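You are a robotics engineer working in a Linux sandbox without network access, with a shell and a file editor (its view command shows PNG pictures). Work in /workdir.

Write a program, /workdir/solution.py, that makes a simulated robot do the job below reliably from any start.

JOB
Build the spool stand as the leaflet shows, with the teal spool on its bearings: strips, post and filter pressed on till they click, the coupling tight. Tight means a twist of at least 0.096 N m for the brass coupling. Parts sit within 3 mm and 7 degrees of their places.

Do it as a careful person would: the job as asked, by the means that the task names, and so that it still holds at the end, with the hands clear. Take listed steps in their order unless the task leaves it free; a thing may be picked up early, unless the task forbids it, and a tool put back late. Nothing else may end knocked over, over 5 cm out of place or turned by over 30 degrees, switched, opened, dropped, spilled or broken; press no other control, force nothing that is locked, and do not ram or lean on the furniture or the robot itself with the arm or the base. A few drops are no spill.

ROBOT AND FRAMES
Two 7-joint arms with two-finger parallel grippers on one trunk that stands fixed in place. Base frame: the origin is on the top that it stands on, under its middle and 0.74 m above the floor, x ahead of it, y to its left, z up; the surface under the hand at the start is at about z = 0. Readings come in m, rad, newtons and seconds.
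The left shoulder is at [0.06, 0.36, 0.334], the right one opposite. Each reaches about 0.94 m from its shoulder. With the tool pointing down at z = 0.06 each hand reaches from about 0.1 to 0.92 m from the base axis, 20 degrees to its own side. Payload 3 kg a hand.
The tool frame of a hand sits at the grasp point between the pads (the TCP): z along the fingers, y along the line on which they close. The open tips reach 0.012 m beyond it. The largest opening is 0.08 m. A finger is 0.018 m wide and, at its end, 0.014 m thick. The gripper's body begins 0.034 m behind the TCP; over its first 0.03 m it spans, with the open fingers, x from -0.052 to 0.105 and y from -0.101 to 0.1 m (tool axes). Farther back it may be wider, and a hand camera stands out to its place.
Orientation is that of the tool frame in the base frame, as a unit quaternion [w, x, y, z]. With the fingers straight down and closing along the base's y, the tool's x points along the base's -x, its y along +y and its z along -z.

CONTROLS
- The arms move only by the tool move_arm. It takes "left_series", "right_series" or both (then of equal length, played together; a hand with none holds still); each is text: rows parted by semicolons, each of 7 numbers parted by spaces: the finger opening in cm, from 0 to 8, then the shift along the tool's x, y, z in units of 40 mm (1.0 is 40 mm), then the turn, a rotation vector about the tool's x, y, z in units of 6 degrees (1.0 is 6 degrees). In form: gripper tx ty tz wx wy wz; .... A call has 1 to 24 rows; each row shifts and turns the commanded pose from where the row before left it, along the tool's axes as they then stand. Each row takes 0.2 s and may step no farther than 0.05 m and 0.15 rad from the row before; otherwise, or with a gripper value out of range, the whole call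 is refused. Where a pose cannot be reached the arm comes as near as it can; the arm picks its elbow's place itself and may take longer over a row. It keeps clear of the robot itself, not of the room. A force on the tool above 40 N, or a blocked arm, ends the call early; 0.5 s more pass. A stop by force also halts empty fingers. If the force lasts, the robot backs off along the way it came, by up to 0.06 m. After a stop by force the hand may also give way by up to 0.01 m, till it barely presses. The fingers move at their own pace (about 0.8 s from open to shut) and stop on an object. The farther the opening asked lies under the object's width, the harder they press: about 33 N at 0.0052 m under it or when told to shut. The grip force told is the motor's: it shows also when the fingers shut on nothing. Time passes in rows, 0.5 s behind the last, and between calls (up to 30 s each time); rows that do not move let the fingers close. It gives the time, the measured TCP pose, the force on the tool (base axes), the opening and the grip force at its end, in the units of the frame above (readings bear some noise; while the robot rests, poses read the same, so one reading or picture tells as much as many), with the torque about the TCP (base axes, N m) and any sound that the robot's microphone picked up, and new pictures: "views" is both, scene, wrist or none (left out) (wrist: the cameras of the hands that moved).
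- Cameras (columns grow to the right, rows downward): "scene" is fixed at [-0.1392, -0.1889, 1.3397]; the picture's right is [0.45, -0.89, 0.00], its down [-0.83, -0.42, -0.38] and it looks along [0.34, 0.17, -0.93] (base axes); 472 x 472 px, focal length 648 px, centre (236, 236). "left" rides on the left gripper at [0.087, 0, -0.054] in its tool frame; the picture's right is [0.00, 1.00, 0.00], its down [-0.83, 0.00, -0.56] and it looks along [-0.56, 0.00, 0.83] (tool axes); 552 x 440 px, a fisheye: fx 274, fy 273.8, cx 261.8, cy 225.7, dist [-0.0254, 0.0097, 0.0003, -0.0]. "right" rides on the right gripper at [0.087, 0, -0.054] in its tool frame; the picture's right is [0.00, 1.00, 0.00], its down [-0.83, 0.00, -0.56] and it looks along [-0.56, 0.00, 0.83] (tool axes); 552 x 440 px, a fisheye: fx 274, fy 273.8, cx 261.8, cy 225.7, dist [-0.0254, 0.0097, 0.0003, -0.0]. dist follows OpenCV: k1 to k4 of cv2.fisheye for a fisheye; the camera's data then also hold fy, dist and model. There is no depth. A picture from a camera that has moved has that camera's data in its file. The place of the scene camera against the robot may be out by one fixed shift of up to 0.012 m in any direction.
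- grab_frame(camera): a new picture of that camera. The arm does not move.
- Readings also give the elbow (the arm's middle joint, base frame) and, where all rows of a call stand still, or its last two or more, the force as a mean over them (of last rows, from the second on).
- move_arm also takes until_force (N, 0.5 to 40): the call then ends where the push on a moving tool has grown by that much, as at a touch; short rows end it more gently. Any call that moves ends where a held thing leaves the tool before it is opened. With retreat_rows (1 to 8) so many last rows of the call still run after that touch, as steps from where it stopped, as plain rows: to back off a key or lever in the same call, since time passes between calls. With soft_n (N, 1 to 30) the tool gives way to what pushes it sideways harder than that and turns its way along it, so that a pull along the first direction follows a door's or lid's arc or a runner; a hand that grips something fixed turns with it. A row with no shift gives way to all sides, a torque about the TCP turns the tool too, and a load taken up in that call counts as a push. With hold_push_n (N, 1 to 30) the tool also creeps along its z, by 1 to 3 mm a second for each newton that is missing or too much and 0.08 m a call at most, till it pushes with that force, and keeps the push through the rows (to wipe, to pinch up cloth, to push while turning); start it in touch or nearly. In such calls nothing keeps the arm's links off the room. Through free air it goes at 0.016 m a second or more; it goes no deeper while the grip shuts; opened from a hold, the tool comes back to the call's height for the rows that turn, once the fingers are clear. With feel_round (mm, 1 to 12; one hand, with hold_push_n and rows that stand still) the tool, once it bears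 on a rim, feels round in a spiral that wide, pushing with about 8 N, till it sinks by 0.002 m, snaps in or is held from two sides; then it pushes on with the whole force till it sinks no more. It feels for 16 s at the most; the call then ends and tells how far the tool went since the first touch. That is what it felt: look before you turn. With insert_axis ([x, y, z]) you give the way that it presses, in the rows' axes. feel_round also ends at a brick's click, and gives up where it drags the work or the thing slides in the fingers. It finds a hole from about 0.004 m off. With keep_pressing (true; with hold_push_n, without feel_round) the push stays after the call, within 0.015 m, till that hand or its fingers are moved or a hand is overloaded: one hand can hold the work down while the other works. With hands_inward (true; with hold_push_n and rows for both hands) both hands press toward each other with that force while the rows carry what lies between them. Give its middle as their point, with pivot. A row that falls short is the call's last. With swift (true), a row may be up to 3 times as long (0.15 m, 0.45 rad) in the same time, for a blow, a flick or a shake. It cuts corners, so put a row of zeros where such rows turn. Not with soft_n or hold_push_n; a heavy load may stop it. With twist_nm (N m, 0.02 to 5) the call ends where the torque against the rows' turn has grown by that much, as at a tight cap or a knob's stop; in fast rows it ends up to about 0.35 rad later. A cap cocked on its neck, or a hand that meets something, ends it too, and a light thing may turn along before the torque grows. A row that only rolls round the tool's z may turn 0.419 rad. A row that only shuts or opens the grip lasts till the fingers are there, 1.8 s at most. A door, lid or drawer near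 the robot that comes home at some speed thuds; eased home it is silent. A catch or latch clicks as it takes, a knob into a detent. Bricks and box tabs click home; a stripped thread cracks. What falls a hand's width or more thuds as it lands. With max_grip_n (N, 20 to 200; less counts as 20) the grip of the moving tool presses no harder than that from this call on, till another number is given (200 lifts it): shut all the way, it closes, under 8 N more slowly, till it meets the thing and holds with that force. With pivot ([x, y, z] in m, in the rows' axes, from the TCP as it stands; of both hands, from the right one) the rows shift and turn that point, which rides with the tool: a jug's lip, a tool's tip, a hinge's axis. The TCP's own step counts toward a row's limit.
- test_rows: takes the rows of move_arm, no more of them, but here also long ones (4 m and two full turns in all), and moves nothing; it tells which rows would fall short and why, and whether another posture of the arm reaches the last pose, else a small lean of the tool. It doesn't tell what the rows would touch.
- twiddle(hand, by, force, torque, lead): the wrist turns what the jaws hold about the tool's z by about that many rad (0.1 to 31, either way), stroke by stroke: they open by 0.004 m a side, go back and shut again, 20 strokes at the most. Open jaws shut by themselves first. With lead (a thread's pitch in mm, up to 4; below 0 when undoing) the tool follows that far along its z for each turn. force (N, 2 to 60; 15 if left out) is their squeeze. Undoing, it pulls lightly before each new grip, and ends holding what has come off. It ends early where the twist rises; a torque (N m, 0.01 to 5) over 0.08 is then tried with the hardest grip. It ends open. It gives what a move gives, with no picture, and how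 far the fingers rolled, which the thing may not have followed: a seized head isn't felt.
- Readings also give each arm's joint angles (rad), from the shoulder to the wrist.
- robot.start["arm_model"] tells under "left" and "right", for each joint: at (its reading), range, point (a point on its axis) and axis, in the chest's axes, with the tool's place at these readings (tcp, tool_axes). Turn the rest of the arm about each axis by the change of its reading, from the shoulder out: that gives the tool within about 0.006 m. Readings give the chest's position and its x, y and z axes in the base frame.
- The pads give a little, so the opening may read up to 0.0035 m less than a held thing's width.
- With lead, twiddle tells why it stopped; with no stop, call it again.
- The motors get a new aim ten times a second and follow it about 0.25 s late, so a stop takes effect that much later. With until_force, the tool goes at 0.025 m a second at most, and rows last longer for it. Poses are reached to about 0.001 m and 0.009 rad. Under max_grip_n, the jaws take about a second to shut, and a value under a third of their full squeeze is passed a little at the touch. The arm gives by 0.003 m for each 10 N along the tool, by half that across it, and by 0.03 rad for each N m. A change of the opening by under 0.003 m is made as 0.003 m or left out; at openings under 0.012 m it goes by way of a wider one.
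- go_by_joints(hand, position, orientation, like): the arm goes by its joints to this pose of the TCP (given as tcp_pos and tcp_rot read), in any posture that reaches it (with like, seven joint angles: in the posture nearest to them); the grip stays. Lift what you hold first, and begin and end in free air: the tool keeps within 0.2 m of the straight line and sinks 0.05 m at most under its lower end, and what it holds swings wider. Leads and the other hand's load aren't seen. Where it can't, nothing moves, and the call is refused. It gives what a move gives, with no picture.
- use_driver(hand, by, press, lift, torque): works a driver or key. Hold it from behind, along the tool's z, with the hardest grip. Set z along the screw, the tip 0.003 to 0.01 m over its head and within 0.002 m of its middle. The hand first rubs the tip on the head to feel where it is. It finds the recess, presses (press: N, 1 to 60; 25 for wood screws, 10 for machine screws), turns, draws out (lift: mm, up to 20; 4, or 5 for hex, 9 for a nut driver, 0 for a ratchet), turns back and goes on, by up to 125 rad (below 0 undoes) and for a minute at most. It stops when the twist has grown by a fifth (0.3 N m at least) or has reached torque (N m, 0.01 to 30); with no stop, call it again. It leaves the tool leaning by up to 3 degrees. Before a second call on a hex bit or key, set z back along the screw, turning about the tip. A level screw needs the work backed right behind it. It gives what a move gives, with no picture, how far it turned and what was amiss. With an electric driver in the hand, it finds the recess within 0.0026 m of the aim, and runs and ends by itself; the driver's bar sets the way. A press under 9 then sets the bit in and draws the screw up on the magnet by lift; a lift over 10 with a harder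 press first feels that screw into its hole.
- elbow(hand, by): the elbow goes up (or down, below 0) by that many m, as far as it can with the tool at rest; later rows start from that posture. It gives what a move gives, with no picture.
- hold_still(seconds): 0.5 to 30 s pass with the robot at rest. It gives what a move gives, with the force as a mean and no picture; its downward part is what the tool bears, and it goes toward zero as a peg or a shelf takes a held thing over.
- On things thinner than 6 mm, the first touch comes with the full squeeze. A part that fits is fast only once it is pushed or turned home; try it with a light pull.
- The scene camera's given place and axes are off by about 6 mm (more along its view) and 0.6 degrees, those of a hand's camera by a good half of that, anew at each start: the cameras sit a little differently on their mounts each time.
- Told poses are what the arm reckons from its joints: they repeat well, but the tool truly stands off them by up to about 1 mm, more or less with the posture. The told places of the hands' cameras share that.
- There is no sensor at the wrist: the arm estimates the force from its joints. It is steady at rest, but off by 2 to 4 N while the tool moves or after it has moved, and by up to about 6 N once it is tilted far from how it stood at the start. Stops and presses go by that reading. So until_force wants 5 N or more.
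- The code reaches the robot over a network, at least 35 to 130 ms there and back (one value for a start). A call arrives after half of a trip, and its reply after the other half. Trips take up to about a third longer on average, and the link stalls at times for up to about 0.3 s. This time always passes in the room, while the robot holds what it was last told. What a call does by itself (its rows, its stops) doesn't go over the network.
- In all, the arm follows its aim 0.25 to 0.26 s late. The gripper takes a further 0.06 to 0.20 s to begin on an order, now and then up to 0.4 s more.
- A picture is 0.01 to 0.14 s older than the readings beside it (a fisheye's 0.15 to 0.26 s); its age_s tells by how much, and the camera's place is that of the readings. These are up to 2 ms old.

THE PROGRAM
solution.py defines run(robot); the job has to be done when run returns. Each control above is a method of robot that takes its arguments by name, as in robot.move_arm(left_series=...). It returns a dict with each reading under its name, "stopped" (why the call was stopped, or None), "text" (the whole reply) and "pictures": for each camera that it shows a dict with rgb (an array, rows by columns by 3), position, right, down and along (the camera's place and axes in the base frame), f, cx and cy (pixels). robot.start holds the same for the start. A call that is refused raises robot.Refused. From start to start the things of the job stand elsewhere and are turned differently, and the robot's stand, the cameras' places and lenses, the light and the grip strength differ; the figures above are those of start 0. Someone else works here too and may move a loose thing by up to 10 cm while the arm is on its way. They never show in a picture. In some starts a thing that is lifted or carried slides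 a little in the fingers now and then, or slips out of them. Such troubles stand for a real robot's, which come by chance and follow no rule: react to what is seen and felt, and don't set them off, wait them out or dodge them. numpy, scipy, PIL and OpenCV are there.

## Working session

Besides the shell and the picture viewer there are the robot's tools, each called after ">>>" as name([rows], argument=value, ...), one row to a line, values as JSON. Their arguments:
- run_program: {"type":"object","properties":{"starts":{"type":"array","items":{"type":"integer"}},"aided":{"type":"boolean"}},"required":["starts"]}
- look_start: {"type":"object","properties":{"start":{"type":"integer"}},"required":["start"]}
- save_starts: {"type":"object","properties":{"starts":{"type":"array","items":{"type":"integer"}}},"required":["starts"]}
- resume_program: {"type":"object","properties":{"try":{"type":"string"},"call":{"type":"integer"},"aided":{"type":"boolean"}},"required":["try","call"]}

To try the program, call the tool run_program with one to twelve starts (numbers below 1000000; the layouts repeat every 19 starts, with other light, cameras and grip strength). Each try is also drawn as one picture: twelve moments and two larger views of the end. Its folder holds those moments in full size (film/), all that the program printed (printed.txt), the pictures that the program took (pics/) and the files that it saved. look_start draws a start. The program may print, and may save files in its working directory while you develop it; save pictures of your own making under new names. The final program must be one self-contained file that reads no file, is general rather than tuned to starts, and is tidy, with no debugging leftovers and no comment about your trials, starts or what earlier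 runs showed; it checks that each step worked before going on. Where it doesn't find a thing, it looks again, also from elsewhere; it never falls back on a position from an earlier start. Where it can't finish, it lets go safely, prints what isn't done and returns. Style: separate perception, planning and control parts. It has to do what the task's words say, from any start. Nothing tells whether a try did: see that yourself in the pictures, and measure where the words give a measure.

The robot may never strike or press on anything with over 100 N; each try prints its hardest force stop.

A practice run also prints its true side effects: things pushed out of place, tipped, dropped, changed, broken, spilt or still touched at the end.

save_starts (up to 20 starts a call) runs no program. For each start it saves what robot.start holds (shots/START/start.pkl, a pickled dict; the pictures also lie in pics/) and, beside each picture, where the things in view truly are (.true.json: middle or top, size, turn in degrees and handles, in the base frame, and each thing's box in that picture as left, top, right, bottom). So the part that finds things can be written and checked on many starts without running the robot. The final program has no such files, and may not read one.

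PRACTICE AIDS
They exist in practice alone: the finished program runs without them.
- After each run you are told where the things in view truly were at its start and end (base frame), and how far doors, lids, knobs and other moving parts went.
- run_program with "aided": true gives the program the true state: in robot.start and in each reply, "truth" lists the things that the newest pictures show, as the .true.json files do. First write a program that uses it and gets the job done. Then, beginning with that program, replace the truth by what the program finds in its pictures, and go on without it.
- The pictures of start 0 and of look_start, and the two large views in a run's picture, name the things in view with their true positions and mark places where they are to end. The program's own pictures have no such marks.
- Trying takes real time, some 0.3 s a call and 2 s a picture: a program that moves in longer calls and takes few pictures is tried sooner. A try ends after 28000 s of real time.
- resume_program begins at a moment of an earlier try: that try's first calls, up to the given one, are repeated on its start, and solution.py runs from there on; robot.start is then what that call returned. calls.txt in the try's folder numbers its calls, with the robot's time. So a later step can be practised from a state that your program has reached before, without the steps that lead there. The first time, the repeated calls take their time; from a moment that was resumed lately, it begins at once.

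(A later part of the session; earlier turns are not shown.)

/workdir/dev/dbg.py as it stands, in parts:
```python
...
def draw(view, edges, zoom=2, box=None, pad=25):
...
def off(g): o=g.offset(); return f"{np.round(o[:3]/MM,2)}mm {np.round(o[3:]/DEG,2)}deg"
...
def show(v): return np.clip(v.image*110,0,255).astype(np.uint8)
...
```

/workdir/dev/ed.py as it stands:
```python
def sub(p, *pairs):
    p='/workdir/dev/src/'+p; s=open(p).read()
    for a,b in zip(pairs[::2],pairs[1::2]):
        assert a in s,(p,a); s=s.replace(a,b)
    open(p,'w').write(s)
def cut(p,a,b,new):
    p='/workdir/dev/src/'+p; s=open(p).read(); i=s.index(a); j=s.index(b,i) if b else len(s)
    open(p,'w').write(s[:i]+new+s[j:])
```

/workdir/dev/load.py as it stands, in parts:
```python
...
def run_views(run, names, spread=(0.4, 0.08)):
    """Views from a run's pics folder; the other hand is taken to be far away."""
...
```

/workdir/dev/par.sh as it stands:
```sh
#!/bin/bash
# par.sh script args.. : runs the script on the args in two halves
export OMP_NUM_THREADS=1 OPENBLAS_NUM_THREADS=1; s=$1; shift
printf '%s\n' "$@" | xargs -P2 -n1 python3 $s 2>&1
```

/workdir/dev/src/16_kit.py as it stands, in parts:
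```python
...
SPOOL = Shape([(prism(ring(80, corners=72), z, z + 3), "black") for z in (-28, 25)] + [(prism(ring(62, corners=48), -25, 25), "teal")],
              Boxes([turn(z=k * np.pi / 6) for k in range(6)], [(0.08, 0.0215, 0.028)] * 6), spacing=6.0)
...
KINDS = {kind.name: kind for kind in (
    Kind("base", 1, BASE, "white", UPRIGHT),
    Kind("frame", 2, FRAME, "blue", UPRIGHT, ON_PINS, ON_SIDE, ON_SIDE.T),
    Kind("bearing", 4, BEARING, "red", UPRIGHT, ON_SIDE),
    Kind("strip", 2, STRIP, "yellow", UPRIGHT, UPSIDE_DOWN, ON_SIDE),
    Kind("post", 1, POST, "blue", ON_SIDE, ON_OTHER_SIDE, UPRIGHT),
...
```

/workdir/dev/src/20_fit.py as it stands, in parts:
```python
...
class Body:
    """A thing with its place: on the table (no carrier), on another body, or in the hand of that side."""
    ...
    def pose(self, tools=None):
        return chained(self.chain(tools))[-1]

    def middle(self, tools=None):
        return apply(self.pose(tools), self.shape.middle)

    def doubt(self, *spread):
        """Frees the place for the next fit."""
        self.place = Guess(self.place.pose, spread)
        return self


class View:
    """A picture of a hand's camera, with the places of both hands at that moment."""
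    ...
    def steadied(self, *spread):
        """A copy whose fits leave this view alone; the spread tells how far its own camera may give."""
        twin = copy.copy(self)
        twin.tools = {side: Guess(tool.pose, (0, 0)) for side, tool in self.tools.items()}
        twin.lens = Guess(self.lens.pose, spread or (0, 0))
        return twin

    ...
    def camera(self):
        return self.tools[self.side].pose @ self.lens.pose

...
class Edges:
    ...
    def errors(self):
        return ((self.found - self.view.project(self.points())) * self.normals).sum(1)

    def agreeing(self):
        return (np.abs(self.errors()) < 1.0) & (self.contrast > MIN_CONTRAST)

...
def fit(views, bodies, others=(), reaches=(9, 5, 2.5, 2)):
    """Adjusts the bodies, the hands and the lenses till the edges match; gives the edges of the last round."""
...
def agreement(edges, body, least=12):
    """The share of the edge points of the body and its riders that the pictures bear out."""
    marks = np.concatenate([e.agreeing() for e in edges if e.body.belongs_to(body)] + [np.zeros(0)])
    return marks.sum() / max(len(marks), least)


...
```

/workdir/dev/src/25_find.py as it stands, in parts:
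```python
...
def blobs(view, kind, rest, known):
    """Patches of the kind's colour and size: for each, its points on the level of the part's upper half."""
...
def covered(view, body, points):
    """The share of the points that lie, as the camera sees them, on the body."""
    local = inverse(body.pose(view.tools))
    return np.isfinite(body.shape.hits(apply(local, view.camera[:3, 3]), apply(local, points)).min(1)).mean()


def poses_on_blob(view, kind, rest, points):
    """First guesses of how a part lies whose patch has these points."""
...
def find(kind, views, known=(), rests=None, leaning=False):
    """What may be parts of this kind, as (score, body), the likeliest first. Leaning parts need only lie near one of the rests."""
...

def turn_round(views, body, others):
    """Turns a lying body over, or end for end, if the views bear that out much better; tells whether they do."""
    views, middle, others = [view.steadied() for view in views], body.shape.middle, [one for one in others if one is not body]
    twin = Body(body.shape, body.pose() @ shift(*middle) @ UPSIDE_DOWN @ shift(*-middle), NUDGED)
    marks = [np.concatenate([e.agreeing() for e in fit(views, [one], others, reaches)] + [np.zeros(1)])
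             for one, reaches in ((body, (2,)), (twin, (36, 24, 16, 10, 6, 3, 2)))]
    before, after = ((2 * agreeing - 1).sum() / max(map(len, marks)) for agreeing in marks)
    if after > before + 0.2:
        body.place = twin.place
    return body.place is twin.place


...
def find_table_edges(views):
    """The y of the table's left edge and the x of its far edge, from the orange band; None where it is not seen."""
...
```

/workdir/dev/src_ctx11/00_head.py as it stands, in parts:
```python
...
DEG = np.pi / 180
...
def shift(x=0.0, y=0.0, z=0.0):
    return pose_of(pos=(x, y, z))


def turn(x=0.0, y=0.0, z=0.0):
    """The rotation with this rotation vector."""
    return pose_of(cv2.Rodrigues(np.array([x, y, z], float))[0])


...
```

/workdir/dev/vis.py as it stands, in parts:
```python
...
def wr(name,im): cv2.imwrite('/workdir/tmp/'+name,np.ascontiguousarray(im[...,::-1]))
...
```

```bash
cd /workdir && f() { grep ">>\|TROUBLE\|LOSE\|enter\|thud" runs/078_start$1/log.txt | grep -v "look_at\|back_off" | sed 's/  */ /g' | cut -c1-150; }; echo == 47; f 47 | awk -F'[][]' '$2>=880' | tr '\n' ';' | sed 's/>> //g' ; echo; echo == 45; f 45 | grep -B2 -A4 TROUBLE; echo == 51; f 51 | grep -B3 -A5 TROUBLE; echo == 52; f 52 | grep -B3 -A5 TROUBLE
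```

```text
== 47
[887] pick_up strip left tilt-15 c0.3;[903] hand_over strip tilt-6.5 [43. 19. 4.];[925] bring ('strip', -1) right tilt-6.5 c0.3;[976] do_step ('post',);[976] pick_up post right tilt-15 c0.1;[998] hand_over post tilt15 [-3. 0. 66.];[1022] bring ('post',) left tilt15 c0.1;[1049] do_step ('coupling',);[1049] nudge coupling;[1058] LOSE coupling [0.246 0.37 0.009];[1058] review;[1074] enter coupling mid [0.179 0.393 0.009] up [ 0. 1. -0.] ;[1091] nudge coupling;[1101] LOSE coupling [0.252 0.363 0.009];[1101] review;[1114] enter coupling mid [0.179 0.393 0.009] up [-0. 1. 0.] ;[1127] nudge coupling;[1137] LOSE coupling [0.253 0.362 0.009];[1137] review;[1160] enter coupling mid [0.179 0.393 0.009] up [0. 1. 0.] ;[1173] nudge coupling;[1183] LOSE coupling [0.253 0.362 0.009];[1183] review;[1206] enter coupling mid [0.178 0.393 0.009] up [ 0. 1. -0.] ;[1219] nudge coupling;[1229] LOSE coupling [0.252 0.362 0.009];[1229] review;[1242] enter coupling mid [0.178 0.392 0.009] up [-0. 1. 0.] ;[1254] nudge coupling;[1264] LOSE coupling [0.252 0.361 0.009];[1264] review;[1277] enter coupling mid [0.178 0.392 0.009] up [-0. 1. 0.] ;[1290] nudge coupling;[1300] LOSE coupling [0.252 0.361 0.009];[1300] review;[1323] enter coupling mid [0.179 0.393 0.009] up [ 0. 1. -0.] ;[1336] nudge coupling;[1346] LOSE coupling [0.252 0.362 0.009];[1346] review;[1369] enter coupling mid [0.179 0.392 0.009] up [ 0. 1. -0.] ;[1382] nudge coupling;[1392] LOSE coupling [0.253 0.362 0.009];[1392] review;[1405] enter coupling mid [0.178 0.389 0.009] up [0. 1. 0.] ;[1417] nudge coupling;[1427] LOSE coupling [0.252 0.358 0.009];[1427] review;[1440] enter coupling mid [0.186 0.384 0.009] up [-0. 1. -0.] ;[1454] TROUBLE no hand gets a good hold on the coupling @ fetch:2587<do_step:2901;[1454] review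;[1467] do_step ('coupling',);[1467] nudge coupling;[1479] LOSE coupling [0.243 0.327 0.009];[1479] review;[1499] enter coupling mid [0.186 0.38 0.009] up [ 0. 1. -0.] ;[1514] nudge coupling;[1527] LOSE coupling [0.243 0.323 0.009];[1527] review;[1554] enter coupling mid [0.183 0.376 0.009] up [0. 1. 0.] ;[1569] nudge coupling;[1581] LOSE coupling [0.24 0.319 0.009];[1581] review;[1601] enter coupling mid [0.194 0.358 0.009] up [-0. 1. 0.] ;[1615] pick_up coupling right tilt-28 c4.4;[1635] lay coupling ;[1647] pick_up coupling right tilt-10 c0.3;[1662] hand_over coupling tilt0.0 [ 0. 0. 18.];[1686] bring ('coupling',) left tilt0.0 c1.6;[1764] do_step ('filter',);[1764] pick_up filter right tilt-20 c0.1;[1785] lay filter ;[1798] pick_up filter left tilt-20 c0.1;[1816] hand_over filter tilt0.0 [ 0. 0. 24.];[1844] bring ('filter',) right tilt0.0 c0.1;[1871] do_step ('spool',);[1871] pick_up spool right tilt20 c0.0;[1887] bring ('spool',) right tilt20 c0.2;
== 45
[342] >> hand_over bearing tilt-30 [ 0. 5. -11.]
[366] >> bring ('bearing', 1, -1) right tilt-30 c0.4
[386] TROUBLE the bearing is not where it should be @ sight:2265<sight:2648<find_pin:2749<fit_bearing:2728<do_step:2904
[388] >> review
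[425] >> do_step ('bearing', 1, -1)
[425] >> bring ('bearing', 1, -1) right tilt-30 c0.5
[448] TROUBLE the bearing is not where it should be @ sight:2265<sight:2648<find_pin:2749<fit_bearing:2728<do_step:2904
[450] >> review
[471] >> do_step ('bearing', 1, -1)
[471] >> bring ('bearing', 1, -1) right tilt-30 c3.5
[494] TROUBLE the bearing is not where it should be @ sight:2265<sight:2648<find_pin:2749<fit_bearing:2728<do_step:2904
[496] >> review
[518] >> put_back bearing
[518] >> hand_over bearing tilt0 [0. 0. 9.]
[545] >> lay bearing 
--
[900] >> do_step ('strip', -1)
[900] >> slide strip left tilt0 c0.0 
[914] TROUBLE the strip is not where it should be @ sight:2265<come_down:2376<slide:2418
[916] >> review
[930] LOSE strip [0.483 0.15 0.005]
[930] enter strip mid [0.418 0.172 0.004] up [-0. 0. 1.] 
[946] >> do_step ('strip', -1)
== 51
[1036] >> bring ('coupling',) left tilt0.0 c1.2
[1116] >> do_step ('filter',)
[1116] >> pick_up filter right tilt20 c0.1
[1127] TROUBLE the filter lies the other way round @ come_down:2378<pick_up:2387
[1129] >> review
[1164] >> do_step ('filter',)
[1164] >> pick_up filter right tilt20 c0.2
[1185] >> lay filter 
[1197] >> pick_up filter right tilt-20 c0.2
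[1214] >> hand_over filter tilt0.0 [ 0. 0. 24.]
[1239] >> bring ('filter',) left tilt0.0 c0.1
[1296] TROUBLE the filter does not go into its place @ set_on:2672<fit_by_pressing:2847<do_step:2904
[1298] >> review
[1337] >> do_step ('filter',)
[1337] >> bring ('filter',) left tilt0.0 c0.1
[1364] >> do_step ('spool',)
[1364] >> pick_up spool left tilt20 c0.1
== 52
[327] >> hand_over bearing tilt-20 [ 0. 4. -9.]
[352] >> bring ('bearing', 1, -1) left tilt-20 c0.4
[391] >> do_step ('bearing', -1, 1)
[391] TROUBLE there is no way to the bearing's place @ make_room:2539<take:2549<fetch:2573<do_step:2901
[391] >> review
[424] >> place_base
[424] >> slide base right tilt0 c0.1 
[441] >> do_step ('bearing', -1, 1)
[441] >> pick_up bearing left tilt-12 c0.2
--
[708] >> do_step ('strip', -1)
[708] >> pick_up strip right tilt0 c0.1
[726] >> hand_over strip tilt-30.5 [48. 21. 4.]
[729] TROUBLE the right hand is shut and empty @ check_grip:2098<swing:2171<go:2243<hand_over:2465
[729] LOSE strip [0.356 0.139 0.168]
[730] >> review
[744] enter strip mid [0.351 0.124 0.005] up [-0. 0. 1.] 
[758] >> do_step ('strip', -1)
[758] >> pick_up strip left tilt0 c0.1
--
[977] >> bring ('coupling',) left tilt0.0 c0.5
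[1054] >> do_step ('filter',)
[1054] >> pick_up filter right tilt-10 c2.1
[1070] TROUBLE the filter lies the other way round @ come_down:2378<pick_up:2387
[1072] >> review
[1105] >> do_step ('filter',)
[1105] >> pick_up filter left tilt20 c0.4
[1121] >> lay filter 
[1131] >> pick_up filter right tilt-20 c0.1
```

```bash
cd /workdir && g() { awk -F'[][]' -v a=$2 -v b=$3 '$2>=a && $2<=b' runs/078_start$1/log.txt | grep -v "CHECKP" | sed 's/  */ /g' | cut -c1-${4:-170}; }; g 47 1091 1101 260| grep -v " fit \|revise"; g 47 1570 1581 260| grep -v " fit "; echo; g 51 1256 1296 200 | grep -v " fit "; g 51 1337 1364 200 | grep -v " fit ba"
```

```text
[1091] >> nudge coupling
[1092] t=1438.8 move l [287.6 132.4 85.3] F [-1.8 0.8 -0.4] w4.8 g0 {'max_grip_n': 200} 
[1093] t=1440.2 move l [287.7 131.7 189.6] F [-1.4 -0.3 -3.3] w4.8 g0 
[1094] t=1441.8 go_b l [293.9 294.7 178.9] F [ 1.5 -1.4 -0.5] w4.8 g0 
[1095] t=1443.3 go_b l [223.3 401.9 189.7] F [-0.2 0. -2.3] w4.8 g0 
[1096] t=1444.7 move l [223.7 401.5 71.6] F [-0.7 -0.2 0.4] w4.8 g0 
[1097] t=1445.8 move l [181.4 389.9 47.4] F [0.3 2.2 0. ] w4.8 g0 
[1098] t=1447.8 move l [181.3 389.8 32.3] F [-1.5 1.6 2. ] w4.8 g0 {'until_force': 6} stopped in row 7 (left hand): the force on the tool changed by as much as was asked; the commanded pose now lies on the row's line, as far along as the tool got
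[1099] t=1452.4 move l [256.2 360.5 21.8] F [-5. 4.3 5.5] w4.8 g0 {'hold_push_n': 7, 'insert_axis': [-0.8660254037844385, -0.0, 0.5000000000000002]} 
[1100] t=1453.5 move l [256.1 359.9 35.5] F [-0.2 0.9 -2.9] w4.8 g0 
[1101] t=1454.8 move l [297.8 371.2 63.4] F [-1.4 0.8 -1.5] w4.8 g0 
[1101] LOSE coupling [0.252 0.363 0.009]
[1101] >> review
[1101] >> look_at 
[1570] t=2352.0 move r [ 518.1 -113.8 546.8] F [ 0.9 0.6 -0.9] w4.6 g0 {'max_grip_n': 200} 
[1571] t=2355.5 move l [288.1 132.5 190.5] F [-1.2 -0.4 -1.4] w4.8 g0 
[1572] t=2357.8 go_b l [428. 248.9 353.4] F [-2.3 -0.4 -2.1] w4.8 g0 
[1573] t=2359.2 go_b l [418.6 439.5 532.6] F [-2.5 -1. -4.1] w4.8 g0 
[1574] t=2361.6 go_b r [444.4 184. 388.3] F [0.8 0.9 0. ] w4.6 g0 
[1575] t=2363.2 go_b r [212.6 369.5 189.7] F [ 1.1 1.9 -2.1] w4.6 g0 
[1576] t=2364.6 move r [213.2 369.8 88.3] F [ 1.4 2.3 -1. ] w4.6 g0 
[1577] t=2366.5 move r [182.6 371.1 47. ] F [ 0. 2.2 -0.3] w4.6 g0 
[1578] t=2368.6 move r [182.2 371.3 33.6] F [ 0.7 2.9 -0.4] w4.8 g0 {'until_force': 6} stopped in row 8 (right hand): the force on the tool changed by as much as was asked; the commanded pose now lies on the row's line, as far along as the tool got
[1579] t=2373.4 move r [238.3 315.7 17.8] F [-3.5 5.4 6.7] w4.6 g0 {'hold_push_n': 7, 'insert_axis': [0.6156614753256584, -0.0, 0.7880107536067218]} 
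[1580] t=2374.5 move r [238.7 314.4 29.8] F [ 1.3 2.5 -2.5] w4.6 g0 
[1581] t=2375.7 move r [269. 314.5 70.4] F [-0.5 3.1 -0.9] w4.6 g0 
[1581] LOSE coupling [0.24 0.319 0.009]
[1581] >> review
[1581] >> look_at 

[1256] err base[-0.1 -0.4 -0.3] frame[-0.6 0.4 -0.2] frame[-0.7 -0. -0.1] bearing[-1.6 1.3 0.5] bearing[-1. -0.1 0.5] bearing[ 0.2 -1.9 0.5] bearing[ 0.6 -0.5 0.7] post[-1. 0.3 -0.4] filter[ 0.2 0.1 -
[1257] t=1672.8 move l [363.3 66.1 133.5] F [-0.1 0.3 0.8] w20.9 g32 
[1260] err base[-0.1 -0.4 -0.5] frame[-0.6 0.4 -0.3] frame[-0.8 0. -0.2] bearing[-1.6 1.4 0.4] bearing[-1. -0. 0.4] bearing[ 0.2 -1.9 0.4] bearing[ 0.5 -0.4 0.6] post[-1.1 0.3 -0.5] filter[-0.4 0.2 0.
[1261] t=1675.2 move l [363.3 66.1 130.8] F [0.4 0.4 1.7] w20.9 g32 
[1262] t=1675.9 move l [363.3 66.4 129.4] F [0.3 0. 1.5] w20.9 g33 
[1263] t=1676.7 move l [363.3 66.5 127.4] F [1. 0.1 2.2] w20.9 g32 
[1264] t=1677.5 move l [363.4 66.4 125.4] F [1.5 0.2 2.4] w20.9 g32 
[1265] t=1678.2 move l [363.4 66.2 123.3] F [1.6 0.6 3.1] w20.9 g32 
[1266] t=1680.0 move l [363.8 66.3 116.5] F [0.7 0.6 1. ] w20.9 g32 {'until_force': 6} stopped in row 6 (left hand): the force on the tool changed by as much as was asked; the commanded pose now lies 
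[1267] t=1681.0 move l [363.1 66. 132.9] F [ 1.8 1.1 -1.4] w20.9 g32 
[1270] err base[ 0.1 -0.6 -0.5] frame[-0.4 0.2 -0.3] frame[-0.6 -0.3 -0.2] bearing[-1.4 1.1 0.4] bearing[-0.7 0.7 0.4] bearing[ 0.4 -1.2 0.4] bearing[ 0.7 -0.7 0.6] post[-0.9 0.1 -0.5] filter[ 0.3 0.2
[1271] t=1683.4 move l [363.3 66.2 131.1] F [1.9 0.5 0.2] w20.9 g32 
[1272] t=1684.1 move l [363.5 66.1 129.3] F [1.8 0.6 1.2] w20.9 g32 
[1273] t=1684.9 move l [363.6 65.8 127.9] F [0.2 0.2 1.1] w20.9 g32 
[1274] t=1685.7 move l [363.8 65.9 125.4] F [ 0.3 -0.4 1.7] w20.9 g32 
[1275] t=1686.4 move l [363.7 66. 123. ] F [-0.1 -0.9 1.9] w20.9 g32 
[1276] t=1688.1 move l [364.1 66.2 116.5] F [-0.6 0.1 1.4] w20.9 g32 {'until_force': 6} stopped in row 5 (left hand): the force on the tool changed by as much as was asked; the commanded pose now lies
[1277] t=1689.0 move l [362.9 66.1 133.7] F [-0.6 -1. -2.2] w20.9 g32 
[1280] err base[-0.1 0.5 -0.6] frame[-0.6 0.3 -0.4] frame[-0.8 -0.1 -0.4] bearing[-1.6 1.2 0.3] bearing[-0.9 0.8 0.3] bearing[ 0.2 -1. 0.3] bearing[ 0.5 -0.6 0.4] post[-1. 0.1 -0.7] filter[0.3 0.2 0.1
[1281] t=1691.4 move l [363. 66.2 131.3] F [ 0. -0.7 -0.2] w20.9 g32 
[1282] t=1692.2 move l [363.2 66.2 129.2] F [ 0.2 -1. 0.6] w20.9 g32 
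[1283] t=1693.0 move l [364. 65.8 127.1] F [ 0.7 -1. 0.7] w20.9 g32 
[1284] t=1693.7 move l [362.8 66.4 125.1] F [ 1.7 -1.6 1. ] w20.9 g32 
[1285] t=1694.5 move l [363.1 66.3 123. ] F [ 2.1 -1.8 1.2] w20.9 g32 
[1286] t=1696.1 move l [364.1 66. 116.7] F [ 0.6 -1. 0.2] w20.9 g32 {'until_force': 6} stopped in row 5 (left hand): the force on the tool changed by as much as was asked; the commanded pose now lies 
[1287] t=1697.0 move l [362.6 65.4 133.3] F [ 0.5 -0.9 -3.4] w20.9 g32 
[1290] err base[ 0. 0.3 -0.7] frame[-0.4 0.1 -0.5] frame[-0.6 -0.3 -0.5] bearing[-1.4 2. 0.2] bearing[-0.8 0.7 0.2] bearing[ 0.3 -1.1 0.2] bearing[ 0.7 -0.8 0.3] post[-0.9 -0.2 -0.8] filter[ 0. 0.4 -0
[1291] t=1699.4 move l [362.7 65.5 131. ] F [ 0.5 -1.3 -0.5] w20.9 g32 
[1292] t=1700.2 move l [363.7 66.1 129.3] F [ 0.3 -1.2 0.3] w20.9 g32 
[1293] t=1700.9 move l [363.6 66. 127.3] F [ 0.9 -0.9 1. ] w20.9 g32 
[1294] t=1701.7 move l [363.5 65.7 125.1] F [ 1.1 -0.8 0.7] w20.9 g32 
[1295] t=1702.5 move l [363.3 65.6 122.6] F [0.7 0. 0.3] w20.9 g32 
[1296] t=1704.1 move l [363.9 65.9 116.5] F [0.2 0. 0.9] w20.9 g32 {'until_force': 6} stopped in row 5 (left hand): the force on the tool changed by as much as was asked; the commanded pose now lies o
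[1296] TROUBLE the filter does not go into its place @ set_on:2672<fit_by_pressing:2847<do_step:2904
[1296] >> back_off
[1337] revise base [ 0.47 1.10 0.05] r[-0.02 -0.01 -0.02]
[1337] >> do_step ('filter',)
[1337] >> bring ('filter',) left tilt0.0 c0.1
[1338] t=1768.2 move r [335.4 37.5 190.3] F [-1.4 -0.7 0.6] w34.0 g0 
[1339] t=1769.8 go_b r [ 539.1 -176.3 314.8] F [ 0.9 -0.5 0.1] w34.0 g0 
[1340] t=1772.0 go_b r [ 544.5 -470.6 450.1] F [-1. -0.3 2.9] w34.0 g0 
[1341] t=1773.9 go_b l [364.6 65. 189.6] F [ 1.2 1.7 -0.7] w20.9 g31 
[1342] t=1774.9 move l [365.2 65.3 156.1] F [ 0.2 -0.9 0.8] w20.9 g32 
[1343] t=1777.2 go_b r [438.4 -61.1 303.4] F [-1.2 0.5 1.9] w34.0 g0 
[1344] t=1778.8 move r [437.4 -60.4 303.1] F [-0.8 0.6 3. ] w34.0 g0 
[1347] err base[ 0. 0.3 -0.4] frame[-0.3 -0.2 -0.2] frame[-0.6 -0.2 -0.1] bearing[-1.2 1.6 0.4] bearing[-0.6 0.3 0.5] bearing[ 0.4 -1. 0.6] bearing[ 0.8 -0.7 0.6] post[-0.6 -0.1 -0.4] filter[-0.2 0.7 
[1348] t=1781.4 move l [363.5 65.5 133.2] F [-0.1 0.1 1.5] w20.9 g32 
[1351] err base[ 0. 0.5 -0.3] frame[-0.3 0.1 -0.2] frame[-0.6 -0.1 0. ] bearing[-1.2 1.9 0.5] bearing[-0.5 0.5 0.5] bearing[ 0.3 -0.8 0.7] bearing[ 0.7 -0.6 0.7] post[-0.7 0. -0.4] filter[ 0.3 0.8 -0.
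[1352] t=1783.8 move l [363.7 65.2 130.8] F [-0.3 0.3 1.3] w20.9 g32 
[1353] t=1784.6 move l [364.1 65.1 130.1] F [-0.3 0.3 0.7] w20.9 g32 
[1354] t=1785.3 move l [363.8 65.3 127.5] F [-0.3 0.5 0.7] w20.9 g32 
[1355] t=1786.1 move l [363.7 65.8 125.3] F [-0.5 0. 0.4] w20.9 g32 
[1356] t=1786.9 move l [363.6 65.6 123.2] F [-0.8 -0.1 0.4] w20.9 g32 
[1357] t=1789.0 move l [364.3 65.3 113. ] F [-0.8 0.4 1.4] w20.9 g32 {'until_force': 6} stopped in row 8 (left hand): the force on the tool changed by as much as was asked; the commanded pose now lies
[1358] t=1791.3 move l [364.1 65.2 109.2] F [-1. -0.2 3.2] w20.9 g32 {'until_force': 30} stopped in row 8 (left hand): the force on the tool changed by as much as was asked; the commanded pose now lie
[1359] t=1792.5 move l [363.5 65.6 109.3] F [-0.3 -0.1 1. ] w30.0 g0 {'max_grip_n': 200} 
[1360] t=1793.9 move l [363.9 65.6 128.7] F [-0.3 0.5 -1.3] w30.0 g0 
[1361] t=1794.8 move l [364.3 65.4 168.5] F [-0.5 -1.1 -1.8] w30.0 g0 
[1364] err base[ 0. 0.2 -0.5] frame[-0.2 -0.3 -0.4] frame[ 0.5 0.5 -0.2] bearing[-0.2 1.7 0.3] bearing[-0.4 -0. 0.3] bearing[ 0.5 -1.5 0.5] bearing[ 0.7 -0.9 0.5] post[ 0.2 0.1 -0.5]
[1364] fit fi 1.00 n112 [ 0. 0. 0.1 -0.2 0.2 0. ]
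[1364] >> do_step ('spool',)
[1364] >> pick_up spool left tilt20 c0.1
```

```bash
cd /workdir && export OMP_NUM_THREADS=1 OPENBLAS_NUM_THREADS=1; ls runs/078_start38/pics | head -24 | tr '\n' ' '; cat > /tmp/t.py <<'E'
exec(open('dev/load.py').read())
import os
for run in sys.argv[1:]:
    names=sorted({f.rsplit('.',1)[0] for f in os.listdir(f'runs/{run}/pics') if f.endswith('.png') and 'scene' not in f})
    names=[n for n in names if not n.startswith('000')]
    for k in range(3 if run.endswith('38') else 2):
        N=names[6*k:6*k+6]; V=run_views(run,N)
        print(run,N[0],find_table_edges(V),[[round(s,2) for s,b in find(KINDS[n],V[2:])[:2]] for n in ('base','spool')],flush=True)
        if k==0: wr('a.png' if run.endswith('38') else 'b.png',np.vstack([np.hstack([cv2.resize(show(v),(460,367)) for v in V[j:j+3]]) for j in (0,3)]))
E
python3 /tmp/t.py 078_start38 078_start40
```

```text
000_left.json 000_left.png 000_right.json 000_right.png 000_scene.json 000_scene.png 002_left.json 002_left.png 003_right.json 003_right.png 007_right.json 007_right.png 010_left.json 010_left.png 014_left.json 014_left.png 017_right.json 017_right.png 028_left.json 028_left.png 029_right.json 029_right.png 032_right.json 032_right.png 078_start38 002_left [np.float64(0.5275067146436903), np.float64(0.7355315027431247)] [[np.float64(1.0), np.float64(0.98)], [np.float64(0.37), np.float64(0.37)]]
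078_start38 028_left [np.float64(0.5276037843491149), np.float64(0.7356425713315179)] [[np.float64(0.99), np.float64(0.98)], [np.float64(0.35), np.float64(0.35)]]
078_start38 054_left [np.float64(0.5275991735044501), np.float64(0.7359624534640496)] [[np.float64(1.0), np.float64(0.99)], [np.float64(0.89), np.float64(0.89)]]
078_start40 002_left [np.float64(0.5286300519099627), np.float64(0.7418379785780562)] [[np.float64(0.98), np.float64(0.54)], [np.float64(0.93), np.float64(0.93)]]
078_start40 028_left [np.float64(0.5286371251305703), np.float64(0.7397285131574758)] [[np.float64(0.99), np.float64(0.98)], [np.float64(0.34), np.float64(0.34)]]
```

```bash
cd /workdir && export OMP_NUM_THREADS=1 OPENBLAS_NUM_THREADS=1; cat > /tmp/t.py <<'E'
exec(open('dev/load.py').read())
import os
run='078_start38'
names=sorted({f.rsplit('.',1)[0] for f in os.listdir(f'runs/{run}/pics') if f.endswith('.png') and 'scene' not in f})
names=[n for n in names if not n.startswith('000')]
V=run_views(run,names[2:6])
s,b=find(KINDS['spool'],V)[0]; print(s,b.middle(),b.pose()[:3,2])
C=[v.steadied(3,0.4) for v in V]; e=fit(C,[b],(),(10,7,4,2.5,2)); print(agreement(e,b),b.middle())
for x in e: print(x.view.side,len(x.index),x.agreeing().mean().round(2),np.median(x.errors()).round(2),np.median(x.contrast).round(2),off(x.view.lens))
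wr('a.png',np.hstack([cv2.resize(draw(x.view,e,500),(500,500)) for x in e[:3]]))
E
python3 /tmp/t.py
```

```text
0.37104072398190047 [ 0.446 -0.299  0.084] [-0.49   0.872  0.   ]
0.3891402714932127 [ 0.445 -0.298  0.084]
right 83 0.22 -0.22 0.05 [ 1.24 -0.73  0.17]mm [0.05 0.09 0.13]deg
left 51 0.47 0.15 0.48 [-0.15 -1.09 -1.61]mm [ 0.3  -0.14  0.07]deg
right 87 0.51 0.03 0.7 [0.74 0.18 1.13]mm [-0.12  0.14  0.04]deg
```

View /workdir/tmp/a.png

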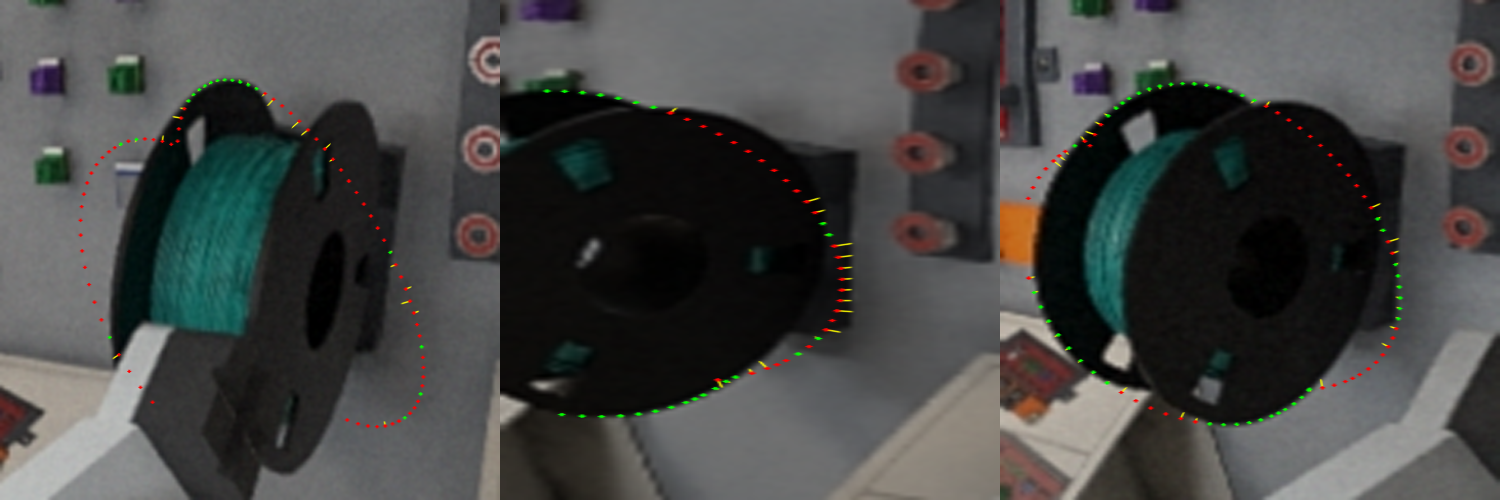

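```bash
cd /workdir && export OMP_NUM_THREADS=1 OPENBLAS_NUM_THREADS=1; cat > /tmp/t.py <<'E'
exec(open('dev/load.py').read())
import os
run='078_start38'
names=sorted({f.rsplit('.',1)[0] for f in os.listdir(f'runs/{run}/pics') if f.endswith('.png') and 'scene' not in f})
names=[n for n in names if not n.startswith('000')]
V=run_views(run,names[2:6]); kind=KINDS['spool']; rest=kind.rests[0]
for view in map(View.steadied,V):
  for points in blobs(view,kind,rest,()):
    print(view.side,points.mean(0),len(points))
    for pose in poses_on_blob(view,kind,rest,points):
        span = kind.shape.radius / np.linalg.norm(points.mean(0) - view.camera[:3, 3]) * view.focal[0]
        body = Body(kind.shape, pose, (10, 10, 0.5, 0.1, 0.1, 20)); m0=body.middle(); a0=pose[:3,2]
        edges = fit([view], [body], (), np.clip(span * np.array([0.3, 0.2, 0.1, 0.03]), 2, 16))
        s=agreement(edges, body),covered(view, body, points); m1=body.middle()
        e=fit([o.steadied(3,0.4) for o in V],[body],(),(28, 20, 14, 10, 7,4,2.5,2))
        print('  ',m0[:2],a0[:2].round(2),np.round(s,2),m1[:2],'->',round(agreement(e,body),2),body.middle()[:2],body.pose()[:2,2].round(2))
E
python3 /tmp/t.py; cat dev/t_find2.py | head -40
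```

```text
right [ 0.423 -0.308  0.116] 512
   [ 0.433 -0.316] [0.35 0.94] [0.2 1. ] [ 0.433 -0.314] -> 0.89 [ 0.445 -0.297] [0.18 0.98]
   [ 0.429 -0.316] [-0.41  0.91] [0.28 1.  ] [ 0.43  -0.317] -> 0.37 [ 0.446 -0.299] [-0.49  0.87]
   [ 0.427 -0.319] [-0.94  0.35] [0.13 1.  ] [ 0.423 -0.315] -> 0.23 [ 0.417 -0.306] [-0.91  0.42]
   [ 0.431 -0.32 ] [-0.91 -0.41] [0.17 0.94] [ 0.429 -0.324] -> 0.15 [ 0.429 -0.32 ] [-0.93 -0.38]
   [ 0.433 -0.316] [-0.35 -0.94] [0.2 1. ] [ 0.433 -0.314] -> 0.89 [ 0.445 -0.297] [-0.18 -0.98]
   [ 0.429 -0.316] [ 0.41 -0.91] [0.28 1.  ] [ 0.43  -0.317] -> 0.37 [ 0.446 -0.299] [ 0.49 -0.87]
   [ 0.427 -0.319] [ 0.94 -0.35] [0.13 1.  ] [ 0.423 -0.315] -> 0.24 [ 0.417 -0.306] [ 0.91 -0.42]
   [ 0.431 -0.32 ] [0.91 0.41] [0.17 0.94] [ 0.429 -0.324] -> 0.16 [ 0.428 -0.32 ] [0.93 0.37]
right [ 0.431 -0.327  0.116] 400
   [ 0.431 -0.346] [0.53 0.85] [0.35 1.  ] [ 0.437 -0.341] -> 0.25 [ 0.434 -0.336] [0.32 0.95]
   [ 0.428 -0.345] [-0.22  0.98] [0.29 1.  ] [ 0.436 -0.346] -> 0.31 [ 0.447 -0.319] [-0.2   0.98]
   [ 0.426 -0.347] [-0.85  0.53] [0.13 1.  ] [ 0.426 -0.343] -> 0.19 [ 0.424 -0.343] [-0.72  0.69]
   [ 0.43  -0.349] [-0.98 -0.22] [0.12 0.82] [ 0.431 -0.355] -> 0.2 [ 0.428 -0.358] [-0.88 -0.48]
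   [ 0.431 -0.346] [-0.53 -0.85] [0.35 1.  ] [ 0.437 -0.342] -> 0.23 [ 0.434 -0.337] [-0.32 -0.95]
   [ 0.428 -0.345] [ 0.22 -0.98] [0.29 1.  ] [ 0.436 -0.346] -> 0.22 [ 0.445 -0.326] [ 0.15 -0.99]
   [ 0.426 -0.347] [ 0.85 -0.53] [0.14 1.  ] [ 0.426 -0.343] -> 0.19 [ 0.424 -0.343] [ 0.72 -0.7 ]
   [ 0.43  -0.349] [0.98 0.22] [0.12 0.82] [ 0.431 -0.355] -> 0.2 [ 0.428 -0.358] [0.88 0.48]
exec(open('dev/load.py').read())
import os
NAMES={'base':'stand base','frame':'side frame','bearing':'ball bearing','strip':'strip','post':'post','coupling':'coupling','filter':'filter','spool':'filament'}
for i in map(int,sys.argv[1:]):
    T=truth(i); line=f'{i}'
    for label,cell in (('old',cell_of(i)),('new',None)):
        if cell is None:
            S=pickle.load(open(f'data/survey{i}.pkl','rb')); V,_=mkviews(S)
            cell=Cell(S[0]['tools']); furnish(cell,V[2:],V[:2])
            for n in ('frame','strip','post','bearing','filter','coupling'): find_loose(cell,KINDS[n],V[2:])
        out={}
        for p in cell.parts:
            ts=[t for t in T if NAMES[p.name] in t['name']]
            if ts:
                d=min(np.linalg.norm((p.middle()-t['centre'])[:2]) for t in ts)
                if d<0.03: out.setdefault(p.name[:2],[]).append(d/MM)
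        line+=f' | {label} '+' '.join(f"{k}{max(v):.0f}" for k,v in out.items())
    print(line,flush=True)
```

```bash
cd /workdir && export OMP_NUM_THREADS=1 OPENBLAS_NUM_THREADS=1; python3 - <<'E'
exec(open('/workdir/dev/ed.py').read())
cut('25_find.py','def turn_round(','def turn_round(','''def find_spool(views):
    """The spool on its chock, as (score, body). As its flanges hide some of the teal, it is sought all round each patch."""
    kind, found = KINDS["spool"], []
    middles = [points.mean(0)[:2] for view in views for points in blobs(view, kind, kind.rests[0], ())]
    for middle, step, yaw in itertools.product(middles[:2], (0, 0.025, -0.025), np.arange(6) * 30 * DEG):
        body = Body(SPOOL, shift(*middle) @ turn(z=yaw) @ shift(y=step) @ kind.rests[0])
        for reaches in ((36, 28, 20), (20, 14, 10), (7, 4, 2.5, 2)):
            edges = fit([view.steadied(3, 0.4) for view in views], [body.doubt(25, 25, 0.5, 0.1, 0.1, 25)], (), reaches)
        found.append((agreement(edges, body), body))
    return max(found, key=lambda one: one[0], default=(0, None))


''')
E
cat > dev/t_spool.py <<'E'
exec(open('dev/load.py').read())
import os
for run in sys.argv[1:]:
    names=sorted({f.rsplit('.',1)[0] for f in os.listdir(f'runs/{run}/pics') if f.endswith('.png') and 'scene' not in f})
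    names=[n for n in names if not n.startswith('000')]
    V=run_views(run,names[2:6]); t=time.time()
    old=find(KINDS['spool'],V); t1=time.time(); s,b=find_spool(V)
    print(run,f'old {old[0][0] if old else 0:.2f} {t1-t:.1f}s new {s:.2f} {time.time()-t1:.1f}s',b and b.middle(),old and (old[0][1].middle()-b.middle()),flush=True)
E
dev/par.sh dev/t_spool.py $(cd runs; ls -d 078* 077* 075*)
```

```text
075_start29 old 0.89 0.9s new 0.89 6.2s [ 0.404 -0.28   0.084] [-0. -0.  0.]
075_start30 old 0.92 1.0s new 0.92 6.7s [ 0.343 -0.265  0.084] [-0.  0.  0.]
075_start32 old 0.80 0.9s new 0.81 5.8s [ 0.3   -0.296  0.084] [-0. -0.  0.]
075_start33 old 0.91 0.9s new 0.91 5.9s [ 0.316 -0.278  0.084] [0. 0. 0.]
077_start19 old 0.77 0.9s new 0.75 6.0s [ 0.447 -0.291  0.083] [-0.001 -0.002  0.   ]
077_start34 old 0.88 0.9s new 0.89 6.6s [ 0.334 -0.264  0.084] [-0.    -0.001  0.   ]
077_start35 old 0.91 1.0s new 0.76 5.9s [ 0.336 -0.277  0.083] [-0.001 -0.003  0.   ]
077_start37 old 0.69 0.9s new 0.69 5.7s [ 0.428 -0.303  0.084] [-0.  0.  0.]
078_start31 old 0.88 0.9s new 0.88 6.4s [ 0.404 -0.253  0.084] [ 0. -0.  0.]
078_start36 old 0.87 1.0s new 0.87 7.3s [0.383 0.109 0.084] [-0. -0. -0.]
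078_start38 old 0.37 0.8s new 0.89 5.2s [ 0.446 -0.296  0.084] [-0.    -0.004  0.   ]
078_start39 old 0.81 0.9s new 0.80 5.8s [ 0.378 -0.272  0.084] [-0.    -0.001  0.   ]
078_start40 old 0.93 0.8s new 0.93 5.6s [ 0.291 -0.275  0.084] [-0.    -0.001 -0.   ]
078_start41 old 0.88 0.9s new 0.88 6.0s [ 0.356 -0.261  0.084] [0. 0. 0.]
078_start43 old 0.93 0.8s new 0.93 5.3s [ 0.379 -0.286  0.084] [-0.  0.  0.]
078_start44 old 0.88 0.9s new 0.88 5.4s [ 0.394 -0.299  0.084] [-0.  0.  0.]
078_start45 old 0.87 0.9s new 0.87 6.6s [ 0.366 -0.246  0.084] [-0.  0.  0.]
078_start47 old 0.91 0.8s new 0.91 5.4s [ 0.346 -0.202  0.084] [ 0.    -0.001  0.   ]
078_start51 old 0.88 0.8s new 0.87 5.6s [ 0.299 -0.299  0.084] [-0. -0.  0.]
078_start52 old 0.93 0.7s new 0.93 5.7s [ 0.316 -0.281  0.084] [-0.  0.  0.]
```

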